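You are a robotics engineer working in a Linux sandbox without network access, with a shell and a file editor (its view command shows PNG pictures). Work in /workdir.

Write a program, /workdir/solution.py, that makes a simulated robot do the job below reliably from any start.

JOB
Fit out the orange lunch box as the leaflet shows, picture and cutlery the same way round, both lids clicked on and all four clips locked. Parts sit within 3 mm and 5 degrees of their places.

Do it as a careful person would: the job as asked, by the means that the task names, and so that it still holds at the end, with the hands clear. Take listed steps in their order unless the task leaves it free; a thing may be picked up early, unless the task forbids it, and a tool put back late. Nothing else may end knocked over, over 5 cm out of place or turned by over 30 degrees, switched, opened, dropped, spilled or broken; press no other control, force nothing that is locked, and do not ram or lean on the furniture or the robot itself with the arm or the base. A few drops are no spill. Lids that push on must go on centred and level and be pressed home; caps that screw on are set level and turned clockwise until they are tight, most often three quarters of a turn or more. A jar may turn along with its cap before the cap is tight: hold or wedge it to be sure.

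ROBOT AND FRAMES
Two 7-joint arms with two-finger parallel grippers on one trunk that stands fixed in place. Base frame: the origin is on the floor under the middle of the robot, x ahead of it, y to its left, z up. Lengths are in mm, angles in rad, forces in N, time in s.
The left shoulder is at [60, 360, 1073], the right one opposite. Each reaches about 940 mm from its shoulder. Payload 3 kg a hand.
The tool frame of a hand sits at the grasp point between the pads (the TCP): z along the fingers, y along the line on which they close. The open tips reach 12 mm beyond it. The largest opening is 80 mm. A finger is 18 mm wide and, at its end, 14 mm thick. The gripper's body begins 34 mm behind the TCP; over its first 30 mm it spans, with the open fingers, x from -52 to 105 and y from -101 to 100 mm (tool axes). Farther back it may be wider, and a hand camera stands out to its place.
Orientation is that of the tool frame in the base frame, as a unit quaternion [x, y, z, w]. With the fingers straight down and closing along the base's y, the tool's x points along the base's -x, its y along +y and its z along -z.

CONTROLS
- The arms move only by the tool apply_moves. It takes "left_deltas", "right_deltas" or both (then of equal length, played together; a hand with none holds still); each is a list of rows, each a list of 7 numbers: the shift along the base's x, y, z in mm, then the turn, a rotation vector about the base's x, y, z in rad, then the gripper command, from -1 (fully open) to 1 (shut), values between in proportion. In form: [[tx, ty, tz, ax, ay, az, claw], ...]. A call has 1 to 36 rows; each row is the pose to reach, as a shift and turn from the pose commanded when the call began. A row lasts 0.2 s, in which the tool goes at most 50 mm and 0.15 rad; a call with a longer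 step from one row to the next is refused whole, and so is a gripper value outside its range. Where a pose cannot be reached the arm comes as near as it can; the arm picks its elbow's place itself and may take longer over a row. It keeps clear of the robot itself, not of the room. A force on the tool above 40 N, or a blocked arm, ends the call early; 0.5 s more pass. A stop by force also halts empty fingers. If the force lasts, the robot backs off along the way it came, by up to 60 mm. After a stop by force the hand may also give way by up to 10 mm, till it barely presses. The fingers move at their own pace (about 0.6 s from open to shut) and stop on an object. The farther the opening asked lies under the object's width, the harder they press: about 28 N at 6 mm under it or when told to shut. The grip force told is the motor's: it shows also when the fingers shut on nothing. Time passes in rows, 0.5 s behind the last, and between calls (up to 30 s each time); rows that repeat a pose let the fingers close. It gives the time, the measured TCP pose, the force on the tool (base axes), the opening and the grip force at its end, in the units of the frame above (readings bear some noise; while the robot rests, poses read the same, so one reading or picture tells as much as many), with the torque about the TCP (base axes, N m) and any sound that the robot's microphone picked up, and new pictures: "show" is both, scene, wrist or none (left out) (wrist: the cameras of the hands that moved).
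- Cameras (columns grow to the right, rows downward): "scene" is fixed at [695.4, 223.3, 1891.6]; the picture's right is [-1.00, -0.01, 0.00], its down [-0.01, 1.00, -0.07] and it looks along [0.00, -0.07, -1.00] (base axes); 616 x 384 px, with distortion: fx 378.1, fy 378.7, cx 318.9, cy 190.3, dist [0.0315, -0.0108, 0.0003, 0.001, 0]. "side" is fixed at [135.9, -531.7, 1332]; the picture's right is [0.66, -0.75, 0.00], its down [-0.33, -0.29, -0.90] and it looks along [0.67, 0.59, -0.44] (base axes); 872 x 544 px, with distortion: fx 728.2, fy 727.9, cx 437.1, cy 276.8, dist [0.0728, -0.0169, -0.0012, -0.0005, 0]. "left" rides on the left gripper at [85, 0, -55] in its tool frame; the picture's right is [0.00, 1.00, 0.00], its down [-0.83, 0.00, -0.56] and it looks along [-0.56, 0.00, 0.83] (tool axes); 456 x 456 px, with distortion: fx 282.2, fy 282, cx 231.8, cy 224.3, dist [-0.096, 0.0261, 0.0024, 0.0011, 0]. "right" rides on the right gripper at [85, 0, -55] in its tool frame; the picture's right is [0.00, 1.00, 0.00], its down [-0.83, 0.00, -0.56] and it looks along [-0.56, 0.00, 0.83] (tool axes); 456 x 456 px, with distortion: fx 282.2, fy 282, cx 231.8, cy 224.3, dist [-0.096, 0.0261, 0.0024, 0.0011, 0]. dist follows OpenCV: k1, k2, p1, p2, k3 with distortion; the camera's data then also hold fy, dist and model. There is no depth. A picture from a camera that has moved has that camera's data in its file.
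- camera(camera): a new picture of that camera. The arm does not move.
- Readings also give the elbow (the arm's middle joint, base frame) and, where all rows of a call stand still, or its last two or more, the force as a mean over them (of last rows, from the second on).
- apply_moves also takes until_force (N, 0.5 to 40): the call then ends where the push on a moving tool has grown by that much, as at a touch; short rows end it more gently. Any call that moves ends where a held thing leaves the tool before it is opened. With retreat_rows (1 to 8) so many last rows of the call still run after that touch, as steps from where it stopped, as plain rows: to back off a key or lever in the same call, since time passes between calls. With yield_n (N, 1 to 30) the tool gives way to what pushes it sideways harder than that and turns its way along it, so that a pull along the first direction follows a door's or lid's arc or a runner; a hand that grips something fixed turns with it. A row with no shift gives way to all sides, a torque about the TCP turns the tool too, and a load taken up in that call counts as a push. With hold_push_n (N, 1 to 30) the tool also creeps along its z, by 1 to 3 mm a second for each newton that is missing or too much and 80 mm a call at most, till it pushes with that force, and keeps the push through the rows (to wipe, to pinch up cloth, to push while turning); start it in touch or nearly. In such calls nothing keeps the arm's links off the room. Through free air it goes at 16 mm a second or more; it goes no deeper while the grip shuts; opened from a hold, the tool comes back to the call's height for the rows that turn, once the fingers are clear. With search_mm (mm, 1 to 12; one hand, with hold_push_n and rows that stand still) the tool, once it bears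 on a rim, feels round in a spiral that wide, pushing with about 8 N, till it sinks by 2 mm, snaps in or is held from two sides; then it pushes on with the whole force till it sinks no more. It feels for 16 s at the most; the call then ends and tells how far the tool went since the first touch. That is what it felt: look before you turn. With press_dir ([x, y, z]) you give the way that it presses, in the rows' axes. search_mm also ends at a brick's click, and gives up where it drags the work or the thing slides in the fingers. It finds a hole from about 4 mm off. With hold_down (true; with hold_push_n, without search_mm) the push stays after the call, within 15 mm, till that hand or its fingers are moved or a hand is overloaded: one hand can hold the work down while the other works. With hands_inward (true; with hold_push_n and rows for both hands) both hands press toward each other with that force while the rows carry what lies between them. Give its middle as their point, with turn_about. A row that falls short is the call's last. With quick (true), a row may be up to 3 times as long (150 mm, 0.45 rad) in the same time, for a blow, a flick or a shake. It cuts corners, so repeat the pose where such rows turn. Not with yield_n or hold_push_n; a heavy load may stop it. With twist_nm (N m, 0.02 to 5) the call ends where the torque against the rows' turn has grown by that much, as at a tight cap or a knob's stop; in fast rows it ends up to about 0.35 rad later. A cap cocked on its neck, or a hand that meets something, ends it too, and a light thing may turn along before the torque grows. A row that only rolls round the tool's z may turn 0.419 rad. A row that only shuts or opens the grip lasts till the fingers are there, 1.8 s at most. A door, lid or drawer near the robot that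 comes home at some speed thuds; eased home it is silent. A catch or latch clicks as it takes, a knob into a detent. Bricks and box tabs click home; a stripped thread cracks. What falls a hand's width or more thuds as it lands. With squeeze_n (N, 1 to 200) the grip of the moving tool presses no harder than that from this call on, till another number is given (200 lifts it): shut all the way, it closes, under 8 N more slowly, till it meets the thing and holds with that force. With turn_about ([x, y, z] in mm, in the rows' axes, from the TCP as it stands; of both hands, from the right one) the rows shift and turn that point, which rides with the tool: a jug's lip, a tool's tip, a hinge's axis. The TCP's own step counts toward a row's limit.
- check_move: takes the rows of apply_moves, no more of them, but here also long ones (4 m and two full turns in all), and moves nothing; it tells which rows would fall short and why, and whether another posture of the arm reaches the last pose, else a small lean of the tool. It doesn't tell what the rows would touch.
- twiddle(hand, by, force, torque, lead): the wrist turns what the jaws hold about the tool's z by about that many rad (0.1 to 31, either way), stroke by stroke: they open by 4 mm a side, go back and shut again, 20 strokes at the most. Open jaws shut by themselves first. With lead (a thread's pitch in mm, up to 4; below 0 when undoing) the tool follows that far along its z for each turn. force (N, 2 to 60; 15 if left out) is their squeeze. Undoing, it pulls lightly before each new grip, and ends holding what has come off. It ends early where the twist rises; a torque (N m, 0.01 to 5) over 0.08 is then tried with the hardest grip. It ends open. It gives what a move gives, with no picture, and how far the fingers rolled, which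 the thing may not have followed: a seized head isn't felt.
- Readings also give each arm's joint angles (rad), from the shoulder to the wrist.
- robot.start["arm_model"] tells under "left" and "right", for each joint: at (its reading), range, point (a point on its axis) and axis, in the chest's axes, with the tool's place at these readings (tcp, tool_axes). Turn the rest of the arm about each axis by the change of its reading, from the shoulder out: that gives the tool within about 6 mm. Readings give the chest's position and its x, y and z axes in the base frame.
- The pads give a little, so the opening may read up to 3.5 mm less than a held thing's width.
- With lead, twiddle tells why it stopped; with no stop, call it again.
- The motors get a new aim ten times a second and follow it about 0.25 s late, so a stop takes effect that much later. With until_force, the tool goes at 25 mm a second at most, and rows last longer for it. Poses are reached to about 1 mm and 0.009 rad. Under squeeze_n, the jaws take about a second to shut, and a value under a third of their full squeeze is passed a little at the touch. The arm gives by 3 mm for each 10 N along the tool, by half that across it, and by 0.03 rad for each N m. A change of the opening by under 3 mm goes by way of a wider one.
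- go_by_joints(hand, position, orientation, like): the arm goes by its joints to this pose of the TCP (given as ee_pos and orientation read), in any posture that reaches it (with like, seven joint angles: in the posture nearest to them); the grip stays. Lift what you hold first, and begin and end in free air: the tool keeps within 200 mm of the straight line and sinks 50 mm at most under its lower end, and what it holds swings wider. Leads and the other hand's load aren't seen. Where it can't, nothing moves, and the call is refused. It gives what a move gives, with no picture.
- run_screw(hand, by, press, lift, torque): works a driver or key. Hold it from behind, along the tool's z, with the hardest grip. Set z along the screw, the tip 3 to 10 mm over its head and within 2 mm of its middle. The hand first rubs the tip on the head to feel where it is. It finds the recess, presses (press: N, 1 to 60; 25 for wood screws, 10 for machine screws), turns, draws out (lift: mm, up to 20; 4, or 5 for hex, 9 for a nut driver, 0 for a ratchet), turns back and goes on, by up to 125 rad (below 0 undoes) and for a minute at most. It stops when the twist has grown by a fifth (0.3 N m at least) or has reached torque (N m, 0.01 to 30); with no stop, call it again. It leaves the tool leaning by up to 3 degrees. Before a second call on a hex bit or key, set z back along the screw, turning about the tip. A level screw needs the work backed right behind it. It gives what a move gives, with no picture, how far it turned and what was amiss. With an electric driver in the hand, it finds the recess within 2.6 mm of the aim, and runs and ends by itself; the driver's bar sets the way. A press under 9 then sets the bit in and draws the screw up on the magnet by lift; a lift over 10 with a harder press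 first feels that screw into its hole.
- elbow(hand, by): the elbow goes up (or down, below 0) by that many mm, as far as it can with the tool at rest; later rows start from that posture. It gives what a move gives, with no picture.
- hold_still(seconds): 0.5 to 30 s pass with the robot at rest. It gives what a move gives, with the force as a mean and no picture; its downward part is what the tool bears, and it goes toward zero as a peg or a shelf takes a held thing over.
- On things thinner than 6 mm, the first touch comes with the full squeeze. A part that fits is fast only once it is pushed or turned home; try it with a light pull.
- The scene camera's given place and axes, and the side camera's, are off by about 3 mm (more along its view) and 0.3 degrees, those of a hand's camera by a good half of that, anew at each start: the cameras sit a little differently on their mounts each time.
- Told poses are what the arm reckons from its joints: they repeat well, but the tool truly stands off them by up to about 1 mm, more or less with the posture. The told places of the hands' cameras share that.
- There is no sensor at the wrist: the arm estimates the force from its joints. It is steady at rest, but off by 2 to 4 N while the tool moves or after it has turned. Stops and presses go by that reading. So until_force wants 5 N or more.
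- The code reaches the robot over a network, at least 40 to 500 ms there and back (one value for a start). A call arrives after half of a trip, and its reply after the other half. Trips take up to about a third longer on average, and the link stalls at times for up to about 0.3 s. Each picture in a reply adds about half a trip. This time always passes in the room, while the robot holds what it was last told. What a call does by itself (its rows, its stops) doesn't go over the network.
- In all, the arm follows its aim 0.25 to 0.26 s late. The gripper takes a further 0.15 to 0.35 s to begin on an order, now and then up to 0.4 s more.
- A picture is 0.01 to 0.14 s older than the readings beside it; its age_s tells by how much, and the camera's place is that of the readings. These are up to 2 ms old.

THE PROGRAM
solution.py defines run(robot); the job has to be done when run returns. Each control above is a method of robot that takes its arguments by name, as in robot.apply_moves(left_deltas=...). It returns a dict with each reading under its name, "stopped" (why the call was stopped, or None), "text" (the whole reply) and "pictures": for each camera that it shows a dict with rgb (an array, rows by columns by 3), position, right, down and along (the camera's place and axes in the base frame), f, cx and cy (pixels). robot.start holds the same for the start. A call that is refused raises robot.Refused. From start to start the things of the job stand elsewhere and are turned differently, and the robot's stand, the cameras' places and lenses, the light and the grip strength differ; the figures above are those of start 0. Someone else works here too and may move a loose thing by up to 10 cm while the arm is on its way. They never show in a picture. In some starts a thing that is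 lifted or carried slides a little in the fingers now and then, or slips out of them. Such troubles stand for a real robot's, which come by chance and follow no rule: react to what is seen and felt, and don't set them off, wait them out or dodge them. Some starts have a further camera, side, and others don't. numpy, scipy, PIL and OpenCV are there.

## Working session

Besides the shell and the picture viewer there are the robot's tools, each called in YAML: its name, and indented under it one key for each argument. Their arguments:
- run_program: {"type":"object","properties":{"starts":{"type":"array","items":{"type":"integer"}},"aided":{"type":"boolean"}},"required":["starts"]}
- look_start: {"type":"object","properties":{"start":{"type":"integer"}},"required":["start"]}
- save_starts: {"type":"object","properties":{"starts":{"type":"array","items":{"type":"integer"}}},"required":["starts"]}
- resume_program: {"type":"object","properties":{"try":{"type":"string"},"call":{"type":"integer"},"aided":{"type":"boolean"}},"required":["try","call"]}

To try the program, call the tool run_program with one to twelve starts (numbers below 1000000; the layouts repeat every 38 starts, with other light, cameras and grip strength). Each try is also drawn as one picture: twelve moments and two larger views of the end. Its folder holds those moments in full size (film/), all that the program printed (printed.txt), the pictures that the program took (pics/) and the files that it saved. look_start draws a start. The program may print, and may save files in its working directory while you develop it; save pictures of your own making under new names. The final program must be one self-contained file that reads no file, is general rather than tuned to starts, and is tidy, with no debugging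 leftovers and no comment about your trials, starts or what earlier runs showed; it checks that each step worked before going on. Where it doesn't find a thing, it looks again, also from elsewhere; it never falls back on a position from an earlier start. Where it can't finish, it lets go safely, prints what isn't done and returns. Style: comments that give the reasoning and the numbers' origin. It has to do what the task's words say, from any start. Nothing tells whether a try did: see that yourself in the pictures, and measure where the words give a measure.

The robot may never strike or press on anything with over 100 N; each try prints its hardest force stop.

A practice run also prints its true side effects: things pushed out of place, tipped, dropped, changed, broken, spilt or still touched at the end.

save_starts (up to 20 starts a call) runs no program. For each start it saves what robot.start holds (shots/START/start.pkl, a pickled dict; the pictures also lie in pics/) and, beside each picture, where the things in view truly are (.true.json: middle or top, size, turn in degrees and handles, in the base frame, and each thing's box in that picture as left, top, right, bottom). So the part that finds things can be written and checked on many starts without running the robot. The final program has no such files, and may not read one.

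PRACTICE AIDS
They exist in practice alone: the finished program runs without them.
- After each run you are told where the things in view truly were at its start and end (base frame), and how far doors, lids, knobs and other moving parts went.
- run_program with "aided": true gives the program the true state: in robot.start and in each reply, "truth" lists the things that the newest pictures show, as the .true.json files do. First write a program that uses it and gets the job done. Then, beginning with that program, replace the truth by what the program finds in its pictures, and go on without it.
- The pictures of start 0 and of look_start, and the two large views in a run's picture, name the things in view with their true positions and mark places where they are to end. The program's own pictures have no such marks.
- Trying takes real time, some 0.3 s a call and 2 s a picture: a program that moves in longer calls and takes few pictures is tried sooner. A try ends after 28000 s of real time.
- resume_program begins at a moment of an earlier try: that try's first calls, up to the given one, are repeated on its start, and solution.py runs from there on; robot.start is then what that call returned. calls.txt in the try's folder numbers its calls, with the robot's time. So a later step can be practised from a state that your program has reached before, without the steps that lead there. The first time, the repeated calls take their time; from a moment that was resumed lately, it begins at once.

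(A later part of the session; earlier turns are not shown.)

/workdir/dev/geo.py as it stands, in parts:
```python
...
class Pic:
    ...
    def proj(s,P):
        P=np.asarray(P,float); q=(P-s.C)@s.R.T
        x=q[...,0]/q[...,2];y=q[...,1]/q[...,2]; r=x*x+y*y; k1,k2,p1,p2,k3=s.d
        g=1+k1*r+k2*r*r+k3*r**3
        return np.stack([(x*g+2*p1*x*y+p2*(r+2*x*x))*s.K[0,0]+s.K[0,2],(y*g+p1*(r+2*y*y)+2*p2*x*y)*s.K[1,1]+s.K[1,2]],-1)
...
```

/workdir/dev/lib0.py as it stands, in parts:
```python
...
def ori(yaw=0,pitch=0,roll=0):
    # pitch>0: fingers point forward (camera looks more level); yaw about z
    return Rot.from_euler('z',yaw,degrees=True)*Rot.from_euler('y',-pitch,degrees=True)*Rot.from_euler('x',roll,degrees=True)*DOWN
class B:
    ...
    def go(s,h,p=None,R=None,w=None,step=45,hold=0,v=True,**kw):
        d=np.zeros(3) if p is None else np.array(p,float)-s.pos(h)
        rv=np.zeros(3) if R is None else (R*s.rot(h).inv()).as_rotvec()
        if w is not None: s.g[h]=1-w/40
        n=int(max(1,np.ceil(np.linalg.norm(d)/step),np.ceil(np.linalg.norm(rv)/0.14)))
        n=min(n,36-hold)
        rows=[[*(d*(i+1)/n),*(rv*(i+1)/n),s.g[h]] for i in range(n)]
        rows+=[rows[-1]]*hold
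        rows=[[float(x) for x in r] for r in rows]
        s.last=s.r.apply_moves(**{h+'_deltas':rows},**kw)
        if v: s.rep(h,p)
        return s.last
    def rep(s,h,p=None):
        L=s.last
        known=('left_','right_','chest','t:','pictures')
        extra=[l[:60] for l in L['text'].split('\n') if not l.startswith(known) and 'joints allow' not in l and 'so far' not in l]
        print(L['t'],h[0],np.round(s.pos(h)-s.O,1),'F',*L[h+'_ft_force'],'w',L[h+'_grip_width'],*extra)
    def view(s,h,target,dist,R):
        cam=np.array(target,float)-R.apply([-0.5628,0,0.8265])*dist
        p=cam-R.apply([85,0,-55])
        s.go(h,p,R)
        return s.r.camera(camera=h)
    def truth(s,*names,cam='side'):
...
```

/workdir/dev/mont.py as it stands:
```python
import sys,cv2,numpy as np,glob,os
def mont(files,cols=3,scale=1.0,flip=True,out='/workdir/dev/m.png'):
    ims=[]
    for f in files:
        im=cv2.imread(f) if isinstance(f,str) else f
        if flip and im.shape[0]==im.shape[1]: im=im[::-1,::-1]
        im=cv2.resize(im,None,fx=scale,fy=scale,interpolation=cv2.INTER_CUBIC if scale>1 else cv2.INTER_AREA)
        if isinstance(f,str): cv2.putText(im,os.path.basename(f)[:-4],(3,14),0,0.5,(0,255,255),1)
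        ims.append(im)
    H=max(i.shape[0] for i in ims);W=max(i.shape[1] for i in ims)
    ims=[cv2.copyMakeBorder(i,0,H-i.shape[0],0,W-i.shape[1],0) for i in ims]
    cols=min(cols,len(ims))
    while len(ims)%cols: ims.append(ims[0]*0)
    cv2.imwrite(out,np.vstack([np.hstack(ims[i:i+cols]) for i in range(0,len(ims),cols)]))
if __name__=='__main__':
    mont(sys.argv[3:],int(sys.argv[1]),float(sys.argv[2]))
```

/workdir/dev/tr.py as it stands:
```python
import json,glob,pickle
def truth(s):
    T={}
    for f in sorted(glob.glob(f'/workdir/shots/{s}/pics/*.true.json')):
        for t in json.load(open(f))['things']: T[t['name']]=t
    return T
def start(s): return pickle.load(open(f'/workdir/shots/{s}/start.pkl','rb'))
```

resume_program:
  try: "009_start23"
  call: 35
  aided: true

```text
start 23: the program ran to its end; ended at 117 s after 37 calls; force stops 3, the hardest at 40 N; side effects: none; picture: runs/011_start23/film.png
truly, at the start (base frame, mm): lunch box divider middle [680.0, 75.0, 791.0], turned -90.0 degrees; pickle tub middle [721.0, 0.0, 785.0], turned -90.0 degrees; small spoon middle [647.0, -50.0, 784.0], turned -90.0 degrees; small fork middle [605.0, -50.0, 783.0], turned -90.0 degrees; pickle tub lid middle [717.0, -169.0, 771.0], turned -166.0 degrees; balloon lunch box lid middle [675.0, 485.0, 799.0], turned -90.0 degrees; purple lunch box left end clip middle [695.0, -380.0, 932.0], turned to -0.0 degrees (shut 0.0, open 110.0); purple lunch box near side clip middle [635.0, -484.0, 932.0], turned to -0.0 degrees (shut 0.0, open 110.0); purple lunch box lid middle [700.0, -480.0, 941.0], turned -87.0 degrees; purple lunch box middle [700.0, -480.0, 915.0], turned -87.0 degrees; orange lunch box middle [685.0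, 235.0, 794.0], turned -90.0 degrees; orange lunch box right end clip middle [675.0, 371.0, 805.0], turned to 110.0 degrees (shut 0.0, open 110.0); lunch box work board middle [665.0, 235.0, 779.0], turned -90.0 degrees; purple lunch box far side clip middle [764.0, -477.0, 932.0], turned to -0.0 degrees (shut 0.0, open 110.0); orange lunch box near side clip middle [600.0, 485.0, 805.0], turned to 110.0 degrees (shut 0.0, open 110.0)
truly, at the end (base frame, mm): lunch box divider middle [685.0, 216.0, 794.0], turned -90.0 degrees; pickle tub middle [685.0, 179.0, 788.0], turned -90.0 degrees; small spoon middle [647.0, -50.0, 784.0], turned -90.0 degrees; small fork middle [605.0, -50.0, 783.0], turned -90.0 degrees; pickle tub lid middle [690.0, -232.0, 766.0], turned -174.0 degrees; balloon lunch box lid middle [675.0, 485.0, 799.0], turned -90.0 degrees; orange lunch box middle [685.0, 235.0, 794.0], turned -90.0 degrees; lunch box work board middle [665.0, 235.0, 779.0], turned -90.0 degrees; lunch box leaflet middle [879.0, 249.0, 893.0], turned -90.0 degrees; orange lunch box right end clip middle [675.0, 371.0, 805.0], turned to 110.0 degrees (shut 0.0, open 110.0); orange lunch box far side clip middle [750.0, 485.0, 805.0], turned to 110.0 degrees (shut 0.0, open 110.0); orange lunch box near side clip middle [600.0, 485.0, 805.0], turned to 110.0 degrees (shut 0.0, open 110.0); purple lunch box left end clip middle [695.0, -380.0, 932.0], turned to -0.0 degrees (shut 0.0, open 110.0); wrapped steel spoon middle [938.0, -104.0, 764.0], turned -127.0 degrees; pink lunch box right end clip middle [1017.0, 216.0, 870.0], turned to -0.0 degrees (shut 0.0, open 110.0); polythene bag middle [915.0, -251.0, 773.0], its own corners [[918.0, -171.0, 785.0], [969.0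, -284.0, 774.0], [930.0, -324.0, 760.0], [956.0, -208.0, 772.0]], 53% lying open
truly, parts that move: purple lunch box left end clip turns from 0 (shut) to 110 (open) degrees: -0 at the start, -0 to -0 on the way, -0 at the end; purple lunch box near side clip turns from 0 (shut) to 110 (open) degrees: -0 at the start, -0 to -0 on the way, -0 at the end; orange lunch box right end clip turns from 0 (shut) to 110 (open) degrees: 110 at the start, 110 to 110 on the way, 110 at the end; purple lunch box far side clip turns from 0 (shut) to 110 (open) degrees: -0 at the start, -0 to -0 on the way, -0 at the end; orange lunch box near side clip turns from 0 (shut) to 110 (open) degrees: 110 at the start, 110 to 110 on the way, 110 at the end; orange lunch box far side clip turns from 0 (shut) to 110 (open) degrees: 110 at the start, 110 to 110 on the way, 110 at the end; orange lunch box left end clip turns from 0 (shut) to 110 (open) degrees: 110 at the start, 110 to 110 on the way, 110 at the end; pink lunch box right end clip turns from 0 (shut) to 110 (open) degrees: -0 at the start, -0 to -0 on the way, -0 at the end
d as far as the arm can: r
65.9 r [ -40.2 -378.2  946.2] F 0.9 0.4 0.0 w 0.0
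66.7 r [ -39.5 -378.7  945.5] F 1.0 0.5 0.4 w 0.0 right hand out of reach, approached as far as the arm can: r
68.5 r [ -75.4 -280.4  878.9] F 0.3 0.8 0.3 w 0.0
69.5 r [ -75.2 -277.7  880.6] F 1.8 0.6 -0.1 w 0.0 right hand out of reach, approached as far as the arm can: r
72.9 l [ -60.1 -120.5  933.8] F 2.3 1.7 2.2 w 7.0
76.7 l [-99.4  50.7 949.7] F 0.5 0.2 -1.0 w 7.0
77.5 r [ -74.9 -277.4  880.4] F 0.4 -0.4 -0.3 w 0.0 right hand out of reach, approached as far as the arm can: r
78.3 r [ -74.9 -277.4  880.4] F -0.1 -0.3 -0.2 w 0.0 right hand out of reach, approached as far as the arm can: r
79.7 r [ -74.9 -277.4  880.5] F 0.0 -0.4 0.2 w 64.4
80.5 r [ -74.9 -277.4  880.5] F 0.1 -0.5 -0.1 w 64.4 right hand out of reach, approached as far as the arm can: r
81.3 r [ -74.9 -277.4  880.5] F -0.3 -0.4 -0.1 w 64.4 right hand out of reach, approached as far as the arm can: r
  | pickle tub lid [690, -232, 766] -174.0 tilt 0
85.2 l [ -54.2 -150.3  897.8] F 0.0 3.3 -0.5 w 79.7 stopped in row 1 (left hand): the force on the tool changed 
  | pickle tub lid [690, -232, 766] -174.0 tilt 0  | orange lunch box [685, 235, 794] -90.0 tilt 0
87.0 l [ -54.1 -150.2  897.7] F -1.5 3.3 0.3 w 0.0
89.0 l [ -42.  -183.1  890.8] F -3.2 3.3 -2.1 w 0.0 left hand out of reach, approached as far as the arm can: ro stopped in row 7 (left hand): the force on the tool passed i
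91.8 l [  0.  -55.  875.9] F -2.3 1.1 -3.0 w 0.0
  | pickle tub [685, 180, 788] -90.0 tilt 0  | pickle tub lid [690, -232, 766] -174.0 tilt 0  | orange lunch box [685, 235, 794] -90.0 tilt 0
  | pickle tub [685, 180, 788] -90.0 tilt 0  | pickle tub lid [690, -232, 766] -174.0 tilt 0  | orange lunch box [685, 235, 794] -90.0 tilt 0
99.9 l [ -0.1 -54.7 808. ] F 2.7 -0.6 0.0 w 0.0
  | pickle tub [685, 180, 788] -90.0 tilt 0  | pickle tub lid [690, -232, 766] -174.0 tilt 0  | orange lunch box [685, 235, 794] -90.0 tilt 0
105.6 l [ -0.1 -54.7 808. ] F 2.5 -0.6 -0.2 w 41.4
108.5 l [ -0.2 -55.3 857.5] F 3.4 -0.5 -0.4 w 41.4
  | pickle tub [685, 179, 838] -90.0 tilt 0  | pickle tub lid [690, -232, 766] -174.0 tilt 0  | orange lunch box [685, 235, 794] -90.0 tilt 0
110.2 l [ -0.1 -55.4 857.8] F 1.7 -0.8 -0.2 w 0.0
115.8 l [ -0.2 -54.8 808.1] F -0.3 0.9 1.3 w 0.0
117.2 l [ -0.3 -54.8 878. ] F 0.1 1.0 -0.9 w 0.0
  | pickle tub [685, 179, 788] -90.0 tilt 0  | pickle tub lid [690, -232, 766] -174.0 tilt 0  | orange lunch box [685, 235, 794] -90.0 tilt 0
```

```bash
cd /workdir; D=$(ls -d runs/011*); F=($(ls $D/pics/*left.png | tail -7)); python3 dev/mont.py 4 0.9 ${F[@]}
```

```text
(no output)
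```

View /workdir/dev/m.png

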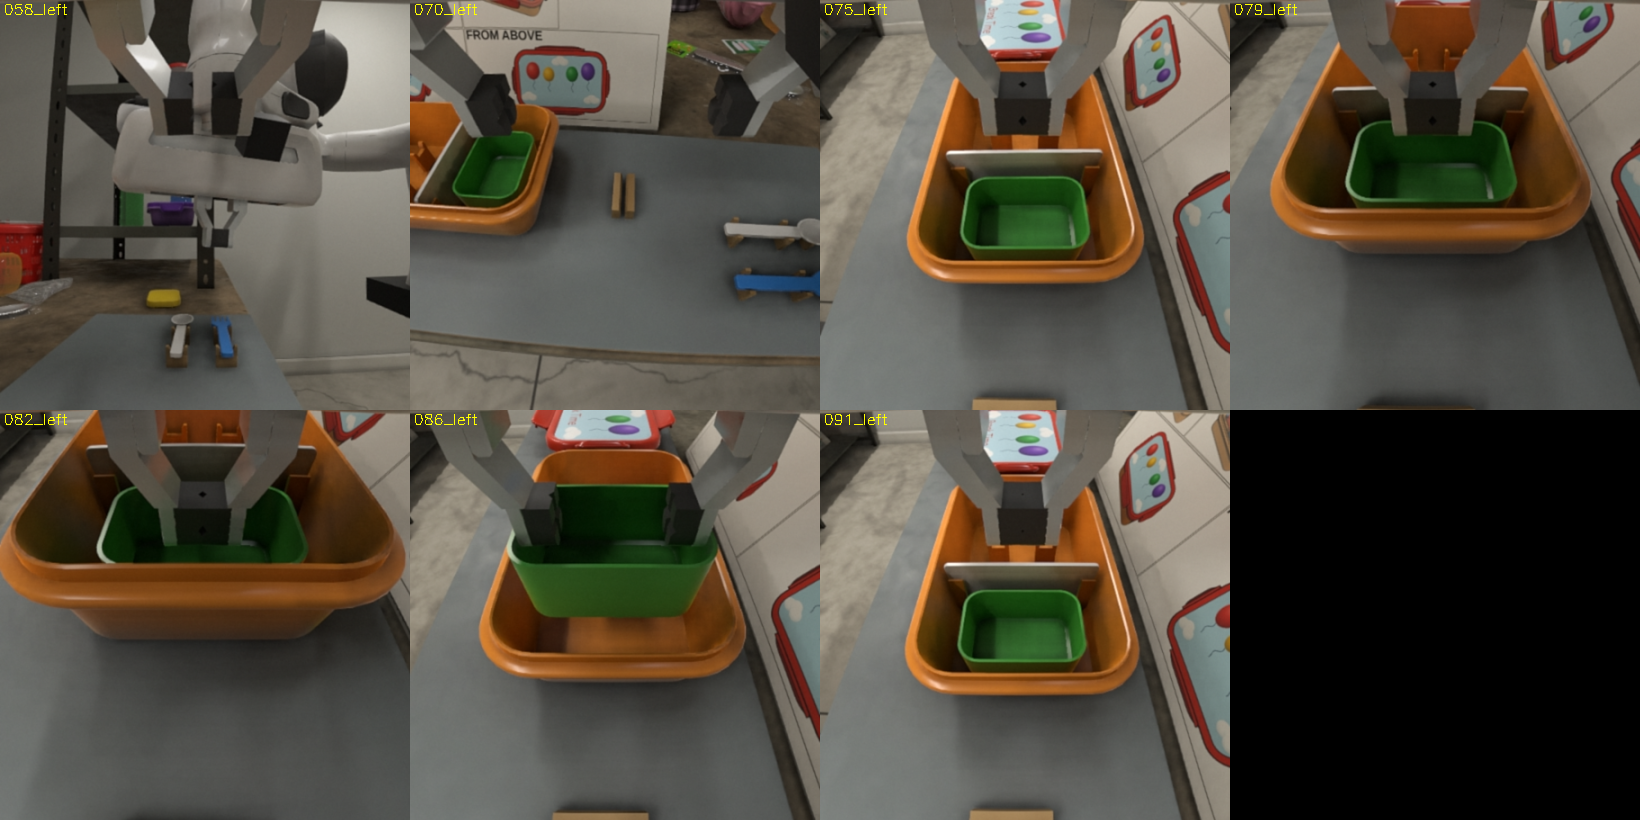

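```bash
cd /workdir; head -8 runs/011_start23/printed.txt; ls runs/011_start23/film | tr '\n' ' '; F=($(ls runs/011_start23/film/*)); python3 dev/mont.py 3 1 ${F[1]} ${F[2]} ${F[3]} shots/23/pics/000_scene.png shots/1/pics/000_scene.png shots/35/pics/000_scene.png
```

```text
  | pickle tub lid [690, -232, 766] -174.0 tilt 0
62.2 r [ -42.3 -368.5  960.6] F 0.4 0.3 0.7 w 69.7 right hand out of reach, approached as far as the arm can: r
63.3 r [ -41.9 -373.1  952.3] F -0.3 -0.5 0.3 w 69.7 right hand out of reach, approached as far as the arm can: r
64.3 r [ -40.2 -378.3  946.2] F 1.1 0.7 0.5 w 69.7 right hand out of reach, approached as far as the arm can: r
65.9 r [ -40.2 -378.2  946.2] F 0.9 0.4 0.0 w 0.0
66.7 r [ -39.5 -378.7  945.5] F 1.0 0.5 0.4 w 0.0 right hand out of reach, approached as far as the arm can: r
68.5 r [ -75.4 -280.4  878.9] F 0.3 0.8 0.3 w 0.0
69.5 r [ -75.2 -277.7  880.6] F 1.8 0.6 -0.1 w 0.0 right hand out of reach, approached as far as the arm can: r
00_55s.png 01_57s.png 02_62s.png 03_69s.png 04_77s.png 05_81s.png 06_87s.png 07_93s.png 08_100s.png 09_106s.png 10_116s.png 11_117s.png 
```

View /workdir/dev/m.png

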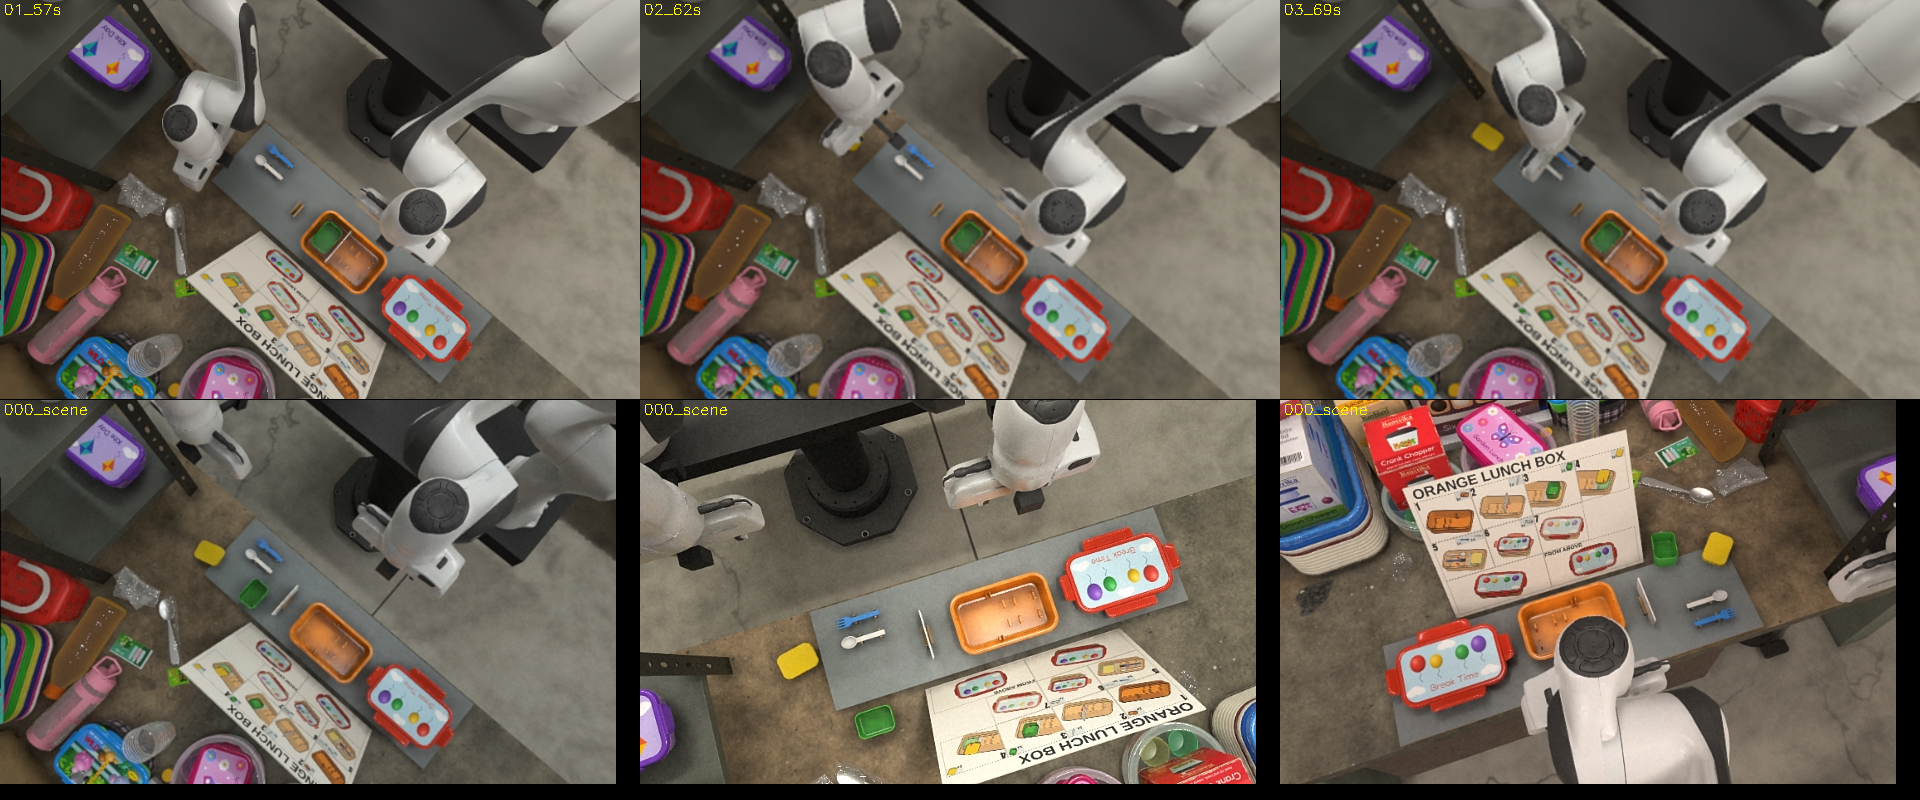

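```bash
cd /workdir; python3 - <<'E'
s=open('/workdir/dev/lib0.py').read()
s=s.replace("        if v: s.rep(h,p)\n","        if v: s.rep(h,p)\n        if 'out of reach' in s.last['text'] or 'passed' in s.last['text']: print(s.last['text'][-600:]); raise SystemExit\n")
open('/workdir/dev/lib0.py','w').write(s)
E
cat dev/lib0.py > solution.py; cat >> solution.py <<'E'
def run(robot):
    b=B(robot)
    X,Y=685,135; O=np.array([X,Y,0.]); b.O=O
    def go(p=None,R=None,v=False,**k): return b.go('right',None if p is None else O+p,R,v=v,**k)
    def fine(p,R,**k):
        go(p,R,hold=1,**k); go(p,R,hold=1)
    def T():
        t=b.truth('tub','tub lid',cam='right'); return np.array(t['pickle tub']['centre'])-O,np.array(t['pickle tub lid']['centre'])-O,t['pickle tub lid']['yaw']
    fine([30,-349,840],ori(85),w=70)
    c,l,yaw=T()
    R=ori((yaw+90+45)%180-45)
    fine(l+[0,0,50],R)
    go(l+[0,0,12],R,step=4,until_force=6)
    go(w=0,v=True)
    go(l+[0,0,100],R,step=15)
    go([-60,-250,900],ori(90,0),step=25,hold=1)
    go([-60,-250,900],ori(80,60),step=25,hold=1)
    b.go('left',[560,100,950],ori(-90))
    b.view('left',O+[-60,-250,900],150,ori(-70,60))
    go([-60,-250,900],ori(90,0),step=25,hold=1)
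    b.go('left',[560,200,950],ori(-90))
    R=ori(0)
    for off in ([3,0],[0,2],[0,0]):
        fine(c+[*off,60],R)
        fine(c+[*off,42],R)
        T()
        go(c+[*off,18],R,step=1,until_force=6,v=True)
        T()
        go(w=64,v=True)
        c,l,yaw=T()
        if off==[0,0]: break
        fine(l+[0,0,12],R)
        go(w=0)
    go(c+[0,0,60],R)
    go(w=0)
    go(c+[0,0,18],R,step=1,until_force=6,v=True)
    T()
    go(c+[0,0,18],R,step=1,until_force=20,v=True)
    go(c+[0,0,60],R)
    T()
E
```

```text
(no output)
```

run_program:
  starts: [7]
  aided: true

```text
start 7: the program ran to its end; ended at 93 s after 55 calls; force stops 0; side effects: none; picture: runs/012_start7/film.png
truly, at the start (base frame, mm): lunch box divider middle [680.0, -25.0, 791.0], turned -90.0 degrees; pickle tub middle [721.0, -100.0, 785.0], turned -90.0 degrees; small spoon middle [647.0, -150.0, 784.0], turned -90.0 degrees; small fork middle [605.0, -150.0, 783.0], turned -90.0 degrees; pickle tub lid middle [715.0, -214.0, 775.0], turned -5.0 degrees; balloon lunch box lid middle [675.0, 385.0, 799.0], turned -90.0 degrees; orange lunch box right end clip middle [675.0, 272.0, 805.0], turned to 110.0 degrees (shut 0.0, open 110.0); orange lunch box near side clip middle [600.0, 385.0, 805.0], turned to 110.0 degrees (shut 0.0, open 110.0); orange lunch box middle [685.0, 135.0, 794.0], turned -90.0 degrees; lunch box work board middle [665.0, 135.0, 779.0], turned -90.0 degrees; orange lunch box far side clip middle [750.0, 385.0, 805.0], turned to 110.0 degrees (shut 0.0, open 110.0); purple lunch box left end clip middle [695.0, -480.0, 932.0], turned to -0.0 degrees (shut 0.0, open 110.0); orange lunch box left end clip middle [675.0, 498.0,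 805.0], turned to 110.0 degrees (shut 0.0, open 110.0); lunch box leaflet middle [879.0, 149.0, 893.0], turned -90.0 degrees; purple lunch box near side clip middle [636.0, -583.0, 932.0], turned to -0.0 degrees (shut 0.0, open 110.0); purple lunch box lid middle [700.0, -580.0, 941.0], turned -87.0 degrees
truly, at the end (base frame, mm): lunch box divider middle [680.0, -25.0, 791.0], turned -90.0 degrees; pickle tub middle [722.0, -99.0, 785.0], turned -91.0 degrees; small spoon middle [647.0, -150.0, 784.0], turned -90.0 degrees; small fork middle [605.0, -150.0, 783.0], turned -90.0 degrees; pickle tub lid middle [723.0, -98.0, 804.0], turned -91.0 degrees; balloon lunch box lid middle [675.0, 385.0, 799.0], turned -90.0 degrees; orange lunch box right end clip middle [675.0, 272.0, 805.0], turned to 110.0 degrees (shut 0.0, open 110.0); lunch box work board middle [665.0, 135.0, 779.0], turned -90.0 degrees; orange lunch box middle [685.0, 135.0, 794.0], turned -90.0 degrees; orange lunch box near side clip middle [600.0, 385.0, 805.0], turned to 110.0 degrees (shut 0.0, open 110.0); wrapped steel spoon middle [938.0, -204.0, 764.0], turned -127.0 degrees; lunch box leaflet middle [879.0, 149.0, 893.0], turned -90.0 degrees; small spoon label middle [1010.0, -109.0, 761.0], its own corners [[1003.0, -76.0, 760.0], [976.0, -112.0, 760.0], [1016.0, -142.0, 760.0], [1043.0, -106.0, 760.0]], 100% lying open; orange lunch box far side clip middle [750.0, 385.0, 805.0], turned to 110.0 degrees (shut 0.0, open 110.0); polythene bag middle [915.0, -351.0, 773.0], its own corners [[918.0, -271.0, 785.0], [969.0, -383.0, 774.0], [930.0, -424.0, 760.0], [956.0, -308.0, 772.0]], 53% lying open; orange lunch box left end clip middle [675.0, 498.0, 805.0], turned to 110.0 degrees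 (shut 0.0, open 110.0)
truly, parts that move: orange lunch box right end clip turns from 0 (shut) to 110 (open) degrees: 110 at the start, 110 to 110 on the way, 110 at the end; orange lunch box near side clip turns from 0 (shut) to 110 (open) degrees: 110 at the start, 110 to 110 on the way, 110 at the end; orange lunch box far side clip turns from 0 (shut) to 110 (open) degrees: 110 at the start, 110 to 110 on the way, 110 at the end; purple lunch box left end clip turns from 0 (shut) to 110 (open) degrees: -0 at the start, -0 to -0 on the way, -0 at the end; orange lunch box left end clip turns from 0 (shut) to 110 (open) degrees: 110 at the start, 110 to 110 on the way, 110 at the end; purple lunch box near side clip turns from 0 (shut) to 110 (open) degrees: -0 at the start, -0 to -0 on the way, -0 at the end
  | pickle tub [721, -100, 785] -90.0 tilt 0  | pickle tub lid [715, -214, 775] -5.0 tilt 0
12.3 r [  30.2 -349.4  786.7] F -1.0 -1.0 1.0 w 53.1
22.5 l [-125.1  -34.7  949.8] F -0.6 1.6 1.7 w 80.0
25.5 l [ -80.3 -194.6  935.2] F -1.2 0.0 0.8 w 80.0
32.0 l [-125.3   63.8  949.8] F 0.9 -0.3 0.1 w 80.0
  | pickle tub [721, -100, 785] -90.0 tilt 0  | pickle tub lid [724, -100, 816] -90.0 tilt 1
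43.7 r [  40.  -234.8  817.5] F 0.3 -1.2 0.8 w 53.1 stopped in row 16 (right hand): the force on the tool change
  | pickle tub [721, -100, 785] -90.0 tilt 0  | pickle tub lid [725, -100, 807] -90.0 tilt 1
45.6 r [  38.5 -235.1  816.3] F 0.0 -1.6 -0.3 w 64.0
  | pickle tub [721, -100, 785] -90.0 tilt 0  | pickle tub lid [724, -100, 805] -90.0 tilt 4
  | pickle tub [721, -100, 785] -90.0 tilt 0  | pickle tub lid [721, -98, 815] -90.0 tilt 4
60.0 r [  36.6 -232.9  817.3] F -0.6 -0.2 2.4 w 53.1 stopped in row 14 (right hand): the force on the tool change
  | pickle tub [721, -100, 785] -91.0 tilt 0  | pickle tub lid [722, -98, 806] -90.0 tilt 4
61.9 r [  36.6 -232.9  817.2] F -0.2 0.0 1.2 w 64.0
  | pickle tub [721, -100, 785] -91.0 tilt 0  | pickle tub lid [722, -98, 805] -90.0 tilt 3
  | pickle tub [721, -100, 785] -91.0 tilt 0  | pickle tub lid [722, -100, 815] -90.0 tilt 4
76.3 r [  36.4 -234.7  816.9] F 0.1 0.6 1.7 w 52.9 stopped in row 16 (right hand): the force on the tool change
  | pickle tub [722, -99, 785] -91.0 tilt 0  | pickle tub lid [722, -100, 805] -90.0 tilt 4
78.5 r [  36.1 -235.1  816.4] F 0.2 0.8 -0.9 w 64.0
  | pickle tub [722, -99, 785] -91.0 tilt 0  | pickle tub lid [722, -99, 804] -91.0 tilt 0
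87.1 r [  37.  -234.1  823. ] F -0.6 -1.8 1.2 w 0.0 heard: snap stopped in row 23 (right hand): the force on the tool change
  | pickle tub [722, -99, 785] -91.0 tilt 0  | pickle tub lid [722, -99, 804] -91.0 tilt 0
91.0 r [  37.4 -233.7  822.9] F -0.8 -0.4 2.7 w 0.0 stopped in row 13 (right hand): the force on the tool change
  | pickle tub [722, -99, 785] -91.0 tilt 0  | pickle tub lid [723, -98, 804] -91.0 tilt 0
```

```bash
cd /workdir; D=$(ls -d runs/012*); F=($(ls $D/pics/*.png | grep -v 000_)); python3 dev/mont.py 4 1 ${F[1]} ${F[4]} ${F[10]} ${F[12]}
```

```text
(no output)
```

View /workdir/dev/m.png

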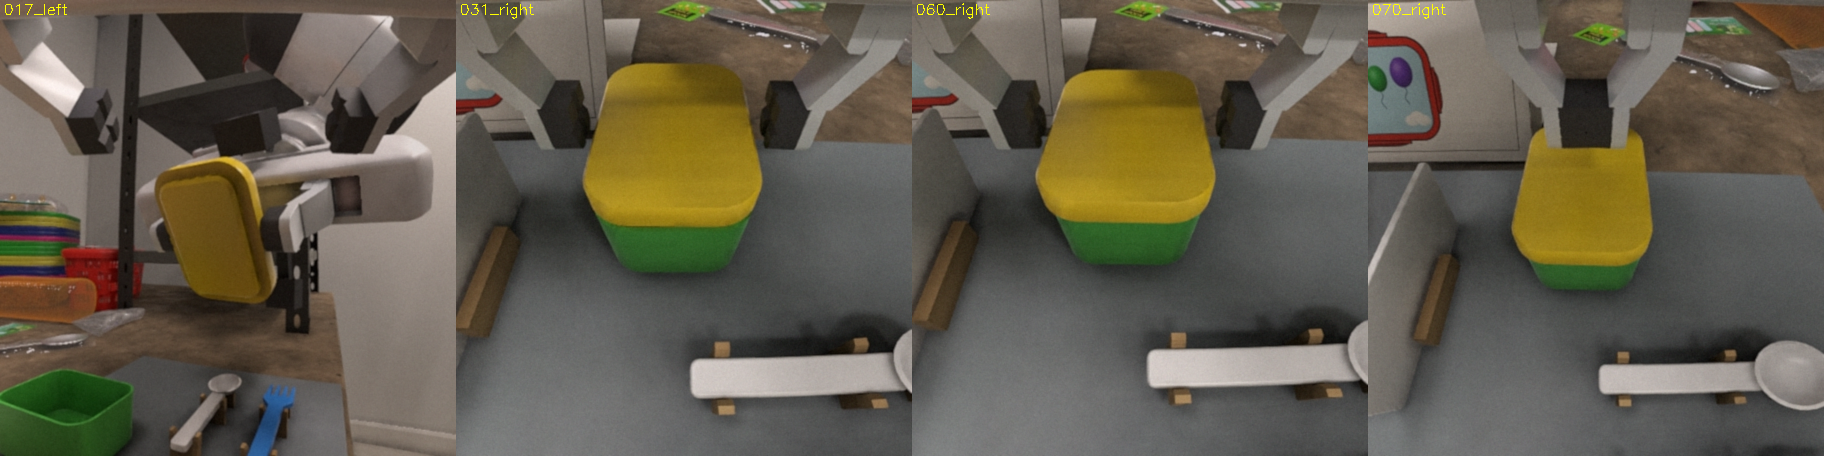

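```bash
cd /workdir/dev; cat > pad.py <<'E'
from geo import *
ims=[]
for f,w in [('../runs/004_start10/pics/037_left.png',80),('../runs/004_start10/pics/055_right.png',80),('../runs/009_start23/pics/017_left.png',14.3)]:
    p=Pic(f); p.C=np.array([85,0,-55.]); p.R=np.array([[0,1,0],[-.8265,0,-.5629],[-.5629,0,.8265]])
    for sg in (1,-1):
        c=p.proj([0,sg*(w/2+10),0]).round().astype(int); k=6
        im=cv2.resize(p.im[c[1]-50:c[1]+50,c[0]-50:c[0]+50],None,fx=k,fy=k,interpolation=cv2.INTER_CUBIC)
        im=(255*(im/255)**0.6).astype(np.uint8)
        for x in(-9,9):
            for y in (0,9,14):
                for z in(-6,12):
                    q=(p.proj([x,sg*(w/2+y),z])-c+50.5)*k
                    cv2.circle(im,tuple(q.astype(int).tolist()),3,(0,0,255) if x>0 else (255,255,0),-1)
        ims.append(im[::-1,::-1])
cv2.imwrite('m.png',np.vstack([np.hstack(ims[0::2]),np.hstack(ims[1::2])]))
E
python3 pad.py; python3 -c "
from tr import *
import numpy as np
for s in range(4):
  d=start(s)
  for h in ('left','right'):
    p=d['pictures'][h]; print(p['f'],p['fy'],p['cx'],p['cy'],p['dist'],p['position']-d[h+'_ee_pos'],p['along'])
"
```

```text
282.2 282.0 231.8 224.3 [-0.096   0.0261  0.0024  0.0011  0.    ] [-84.3   0.1  55.2] [ 5.629e-01  8.000e-04 -8.265e-01]
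282.2 282.0 231.8 224.3 [-0.096   0.0261  0.0024  0.0011  0.    ] [-83.5   0.   55. ] [ 5.628e-01 -5.000e-04 -8.265e-01]
282.2 282.0 231.8 224.3 [-0.096   0.0261  0.0024  0.0011  0.    ] [-84.4   0.5  55.2] [ 5.626e-01 -5.000e-04 -8.267e-01]
282.2 282.0 231.8 224.3 [-0.096   0.0261  0.0024  0.0011  0.    ] [-84.1   0.8  54.9] [ 5.633e-01 -3.000e-04 -8.262e-01]
282.2 282.0 231.8 224.3 [-0.096   0.0261  0.0024  0.0011  0.    ] [-84.7  -0.9  55.3] [ 5.616e-01  5.000e-04 -8.274e-01]
282.2 282.0 231.8 224.3 [-0.096   0.0261  0.0024  0.0011  0.    ] [-84.5  -1.5  55. ] [ 0.5623  0.0009 -0.8269]
282.2 282.0 231.8 224.3 [-0.096   0.0261  0.0024  0.0011  0.    ] [-84.4   0.3  55.1] [ 5.629e-01  3.000e-04 -8.265e-01]
282.2 282.0 231.8 224.3 [-0.096   0.0261  0.0024  0.0011  0.    ] [-83.8   0.1  55. ] [ 5.633e-01 -3.000e-04 -8.263e-01]
```

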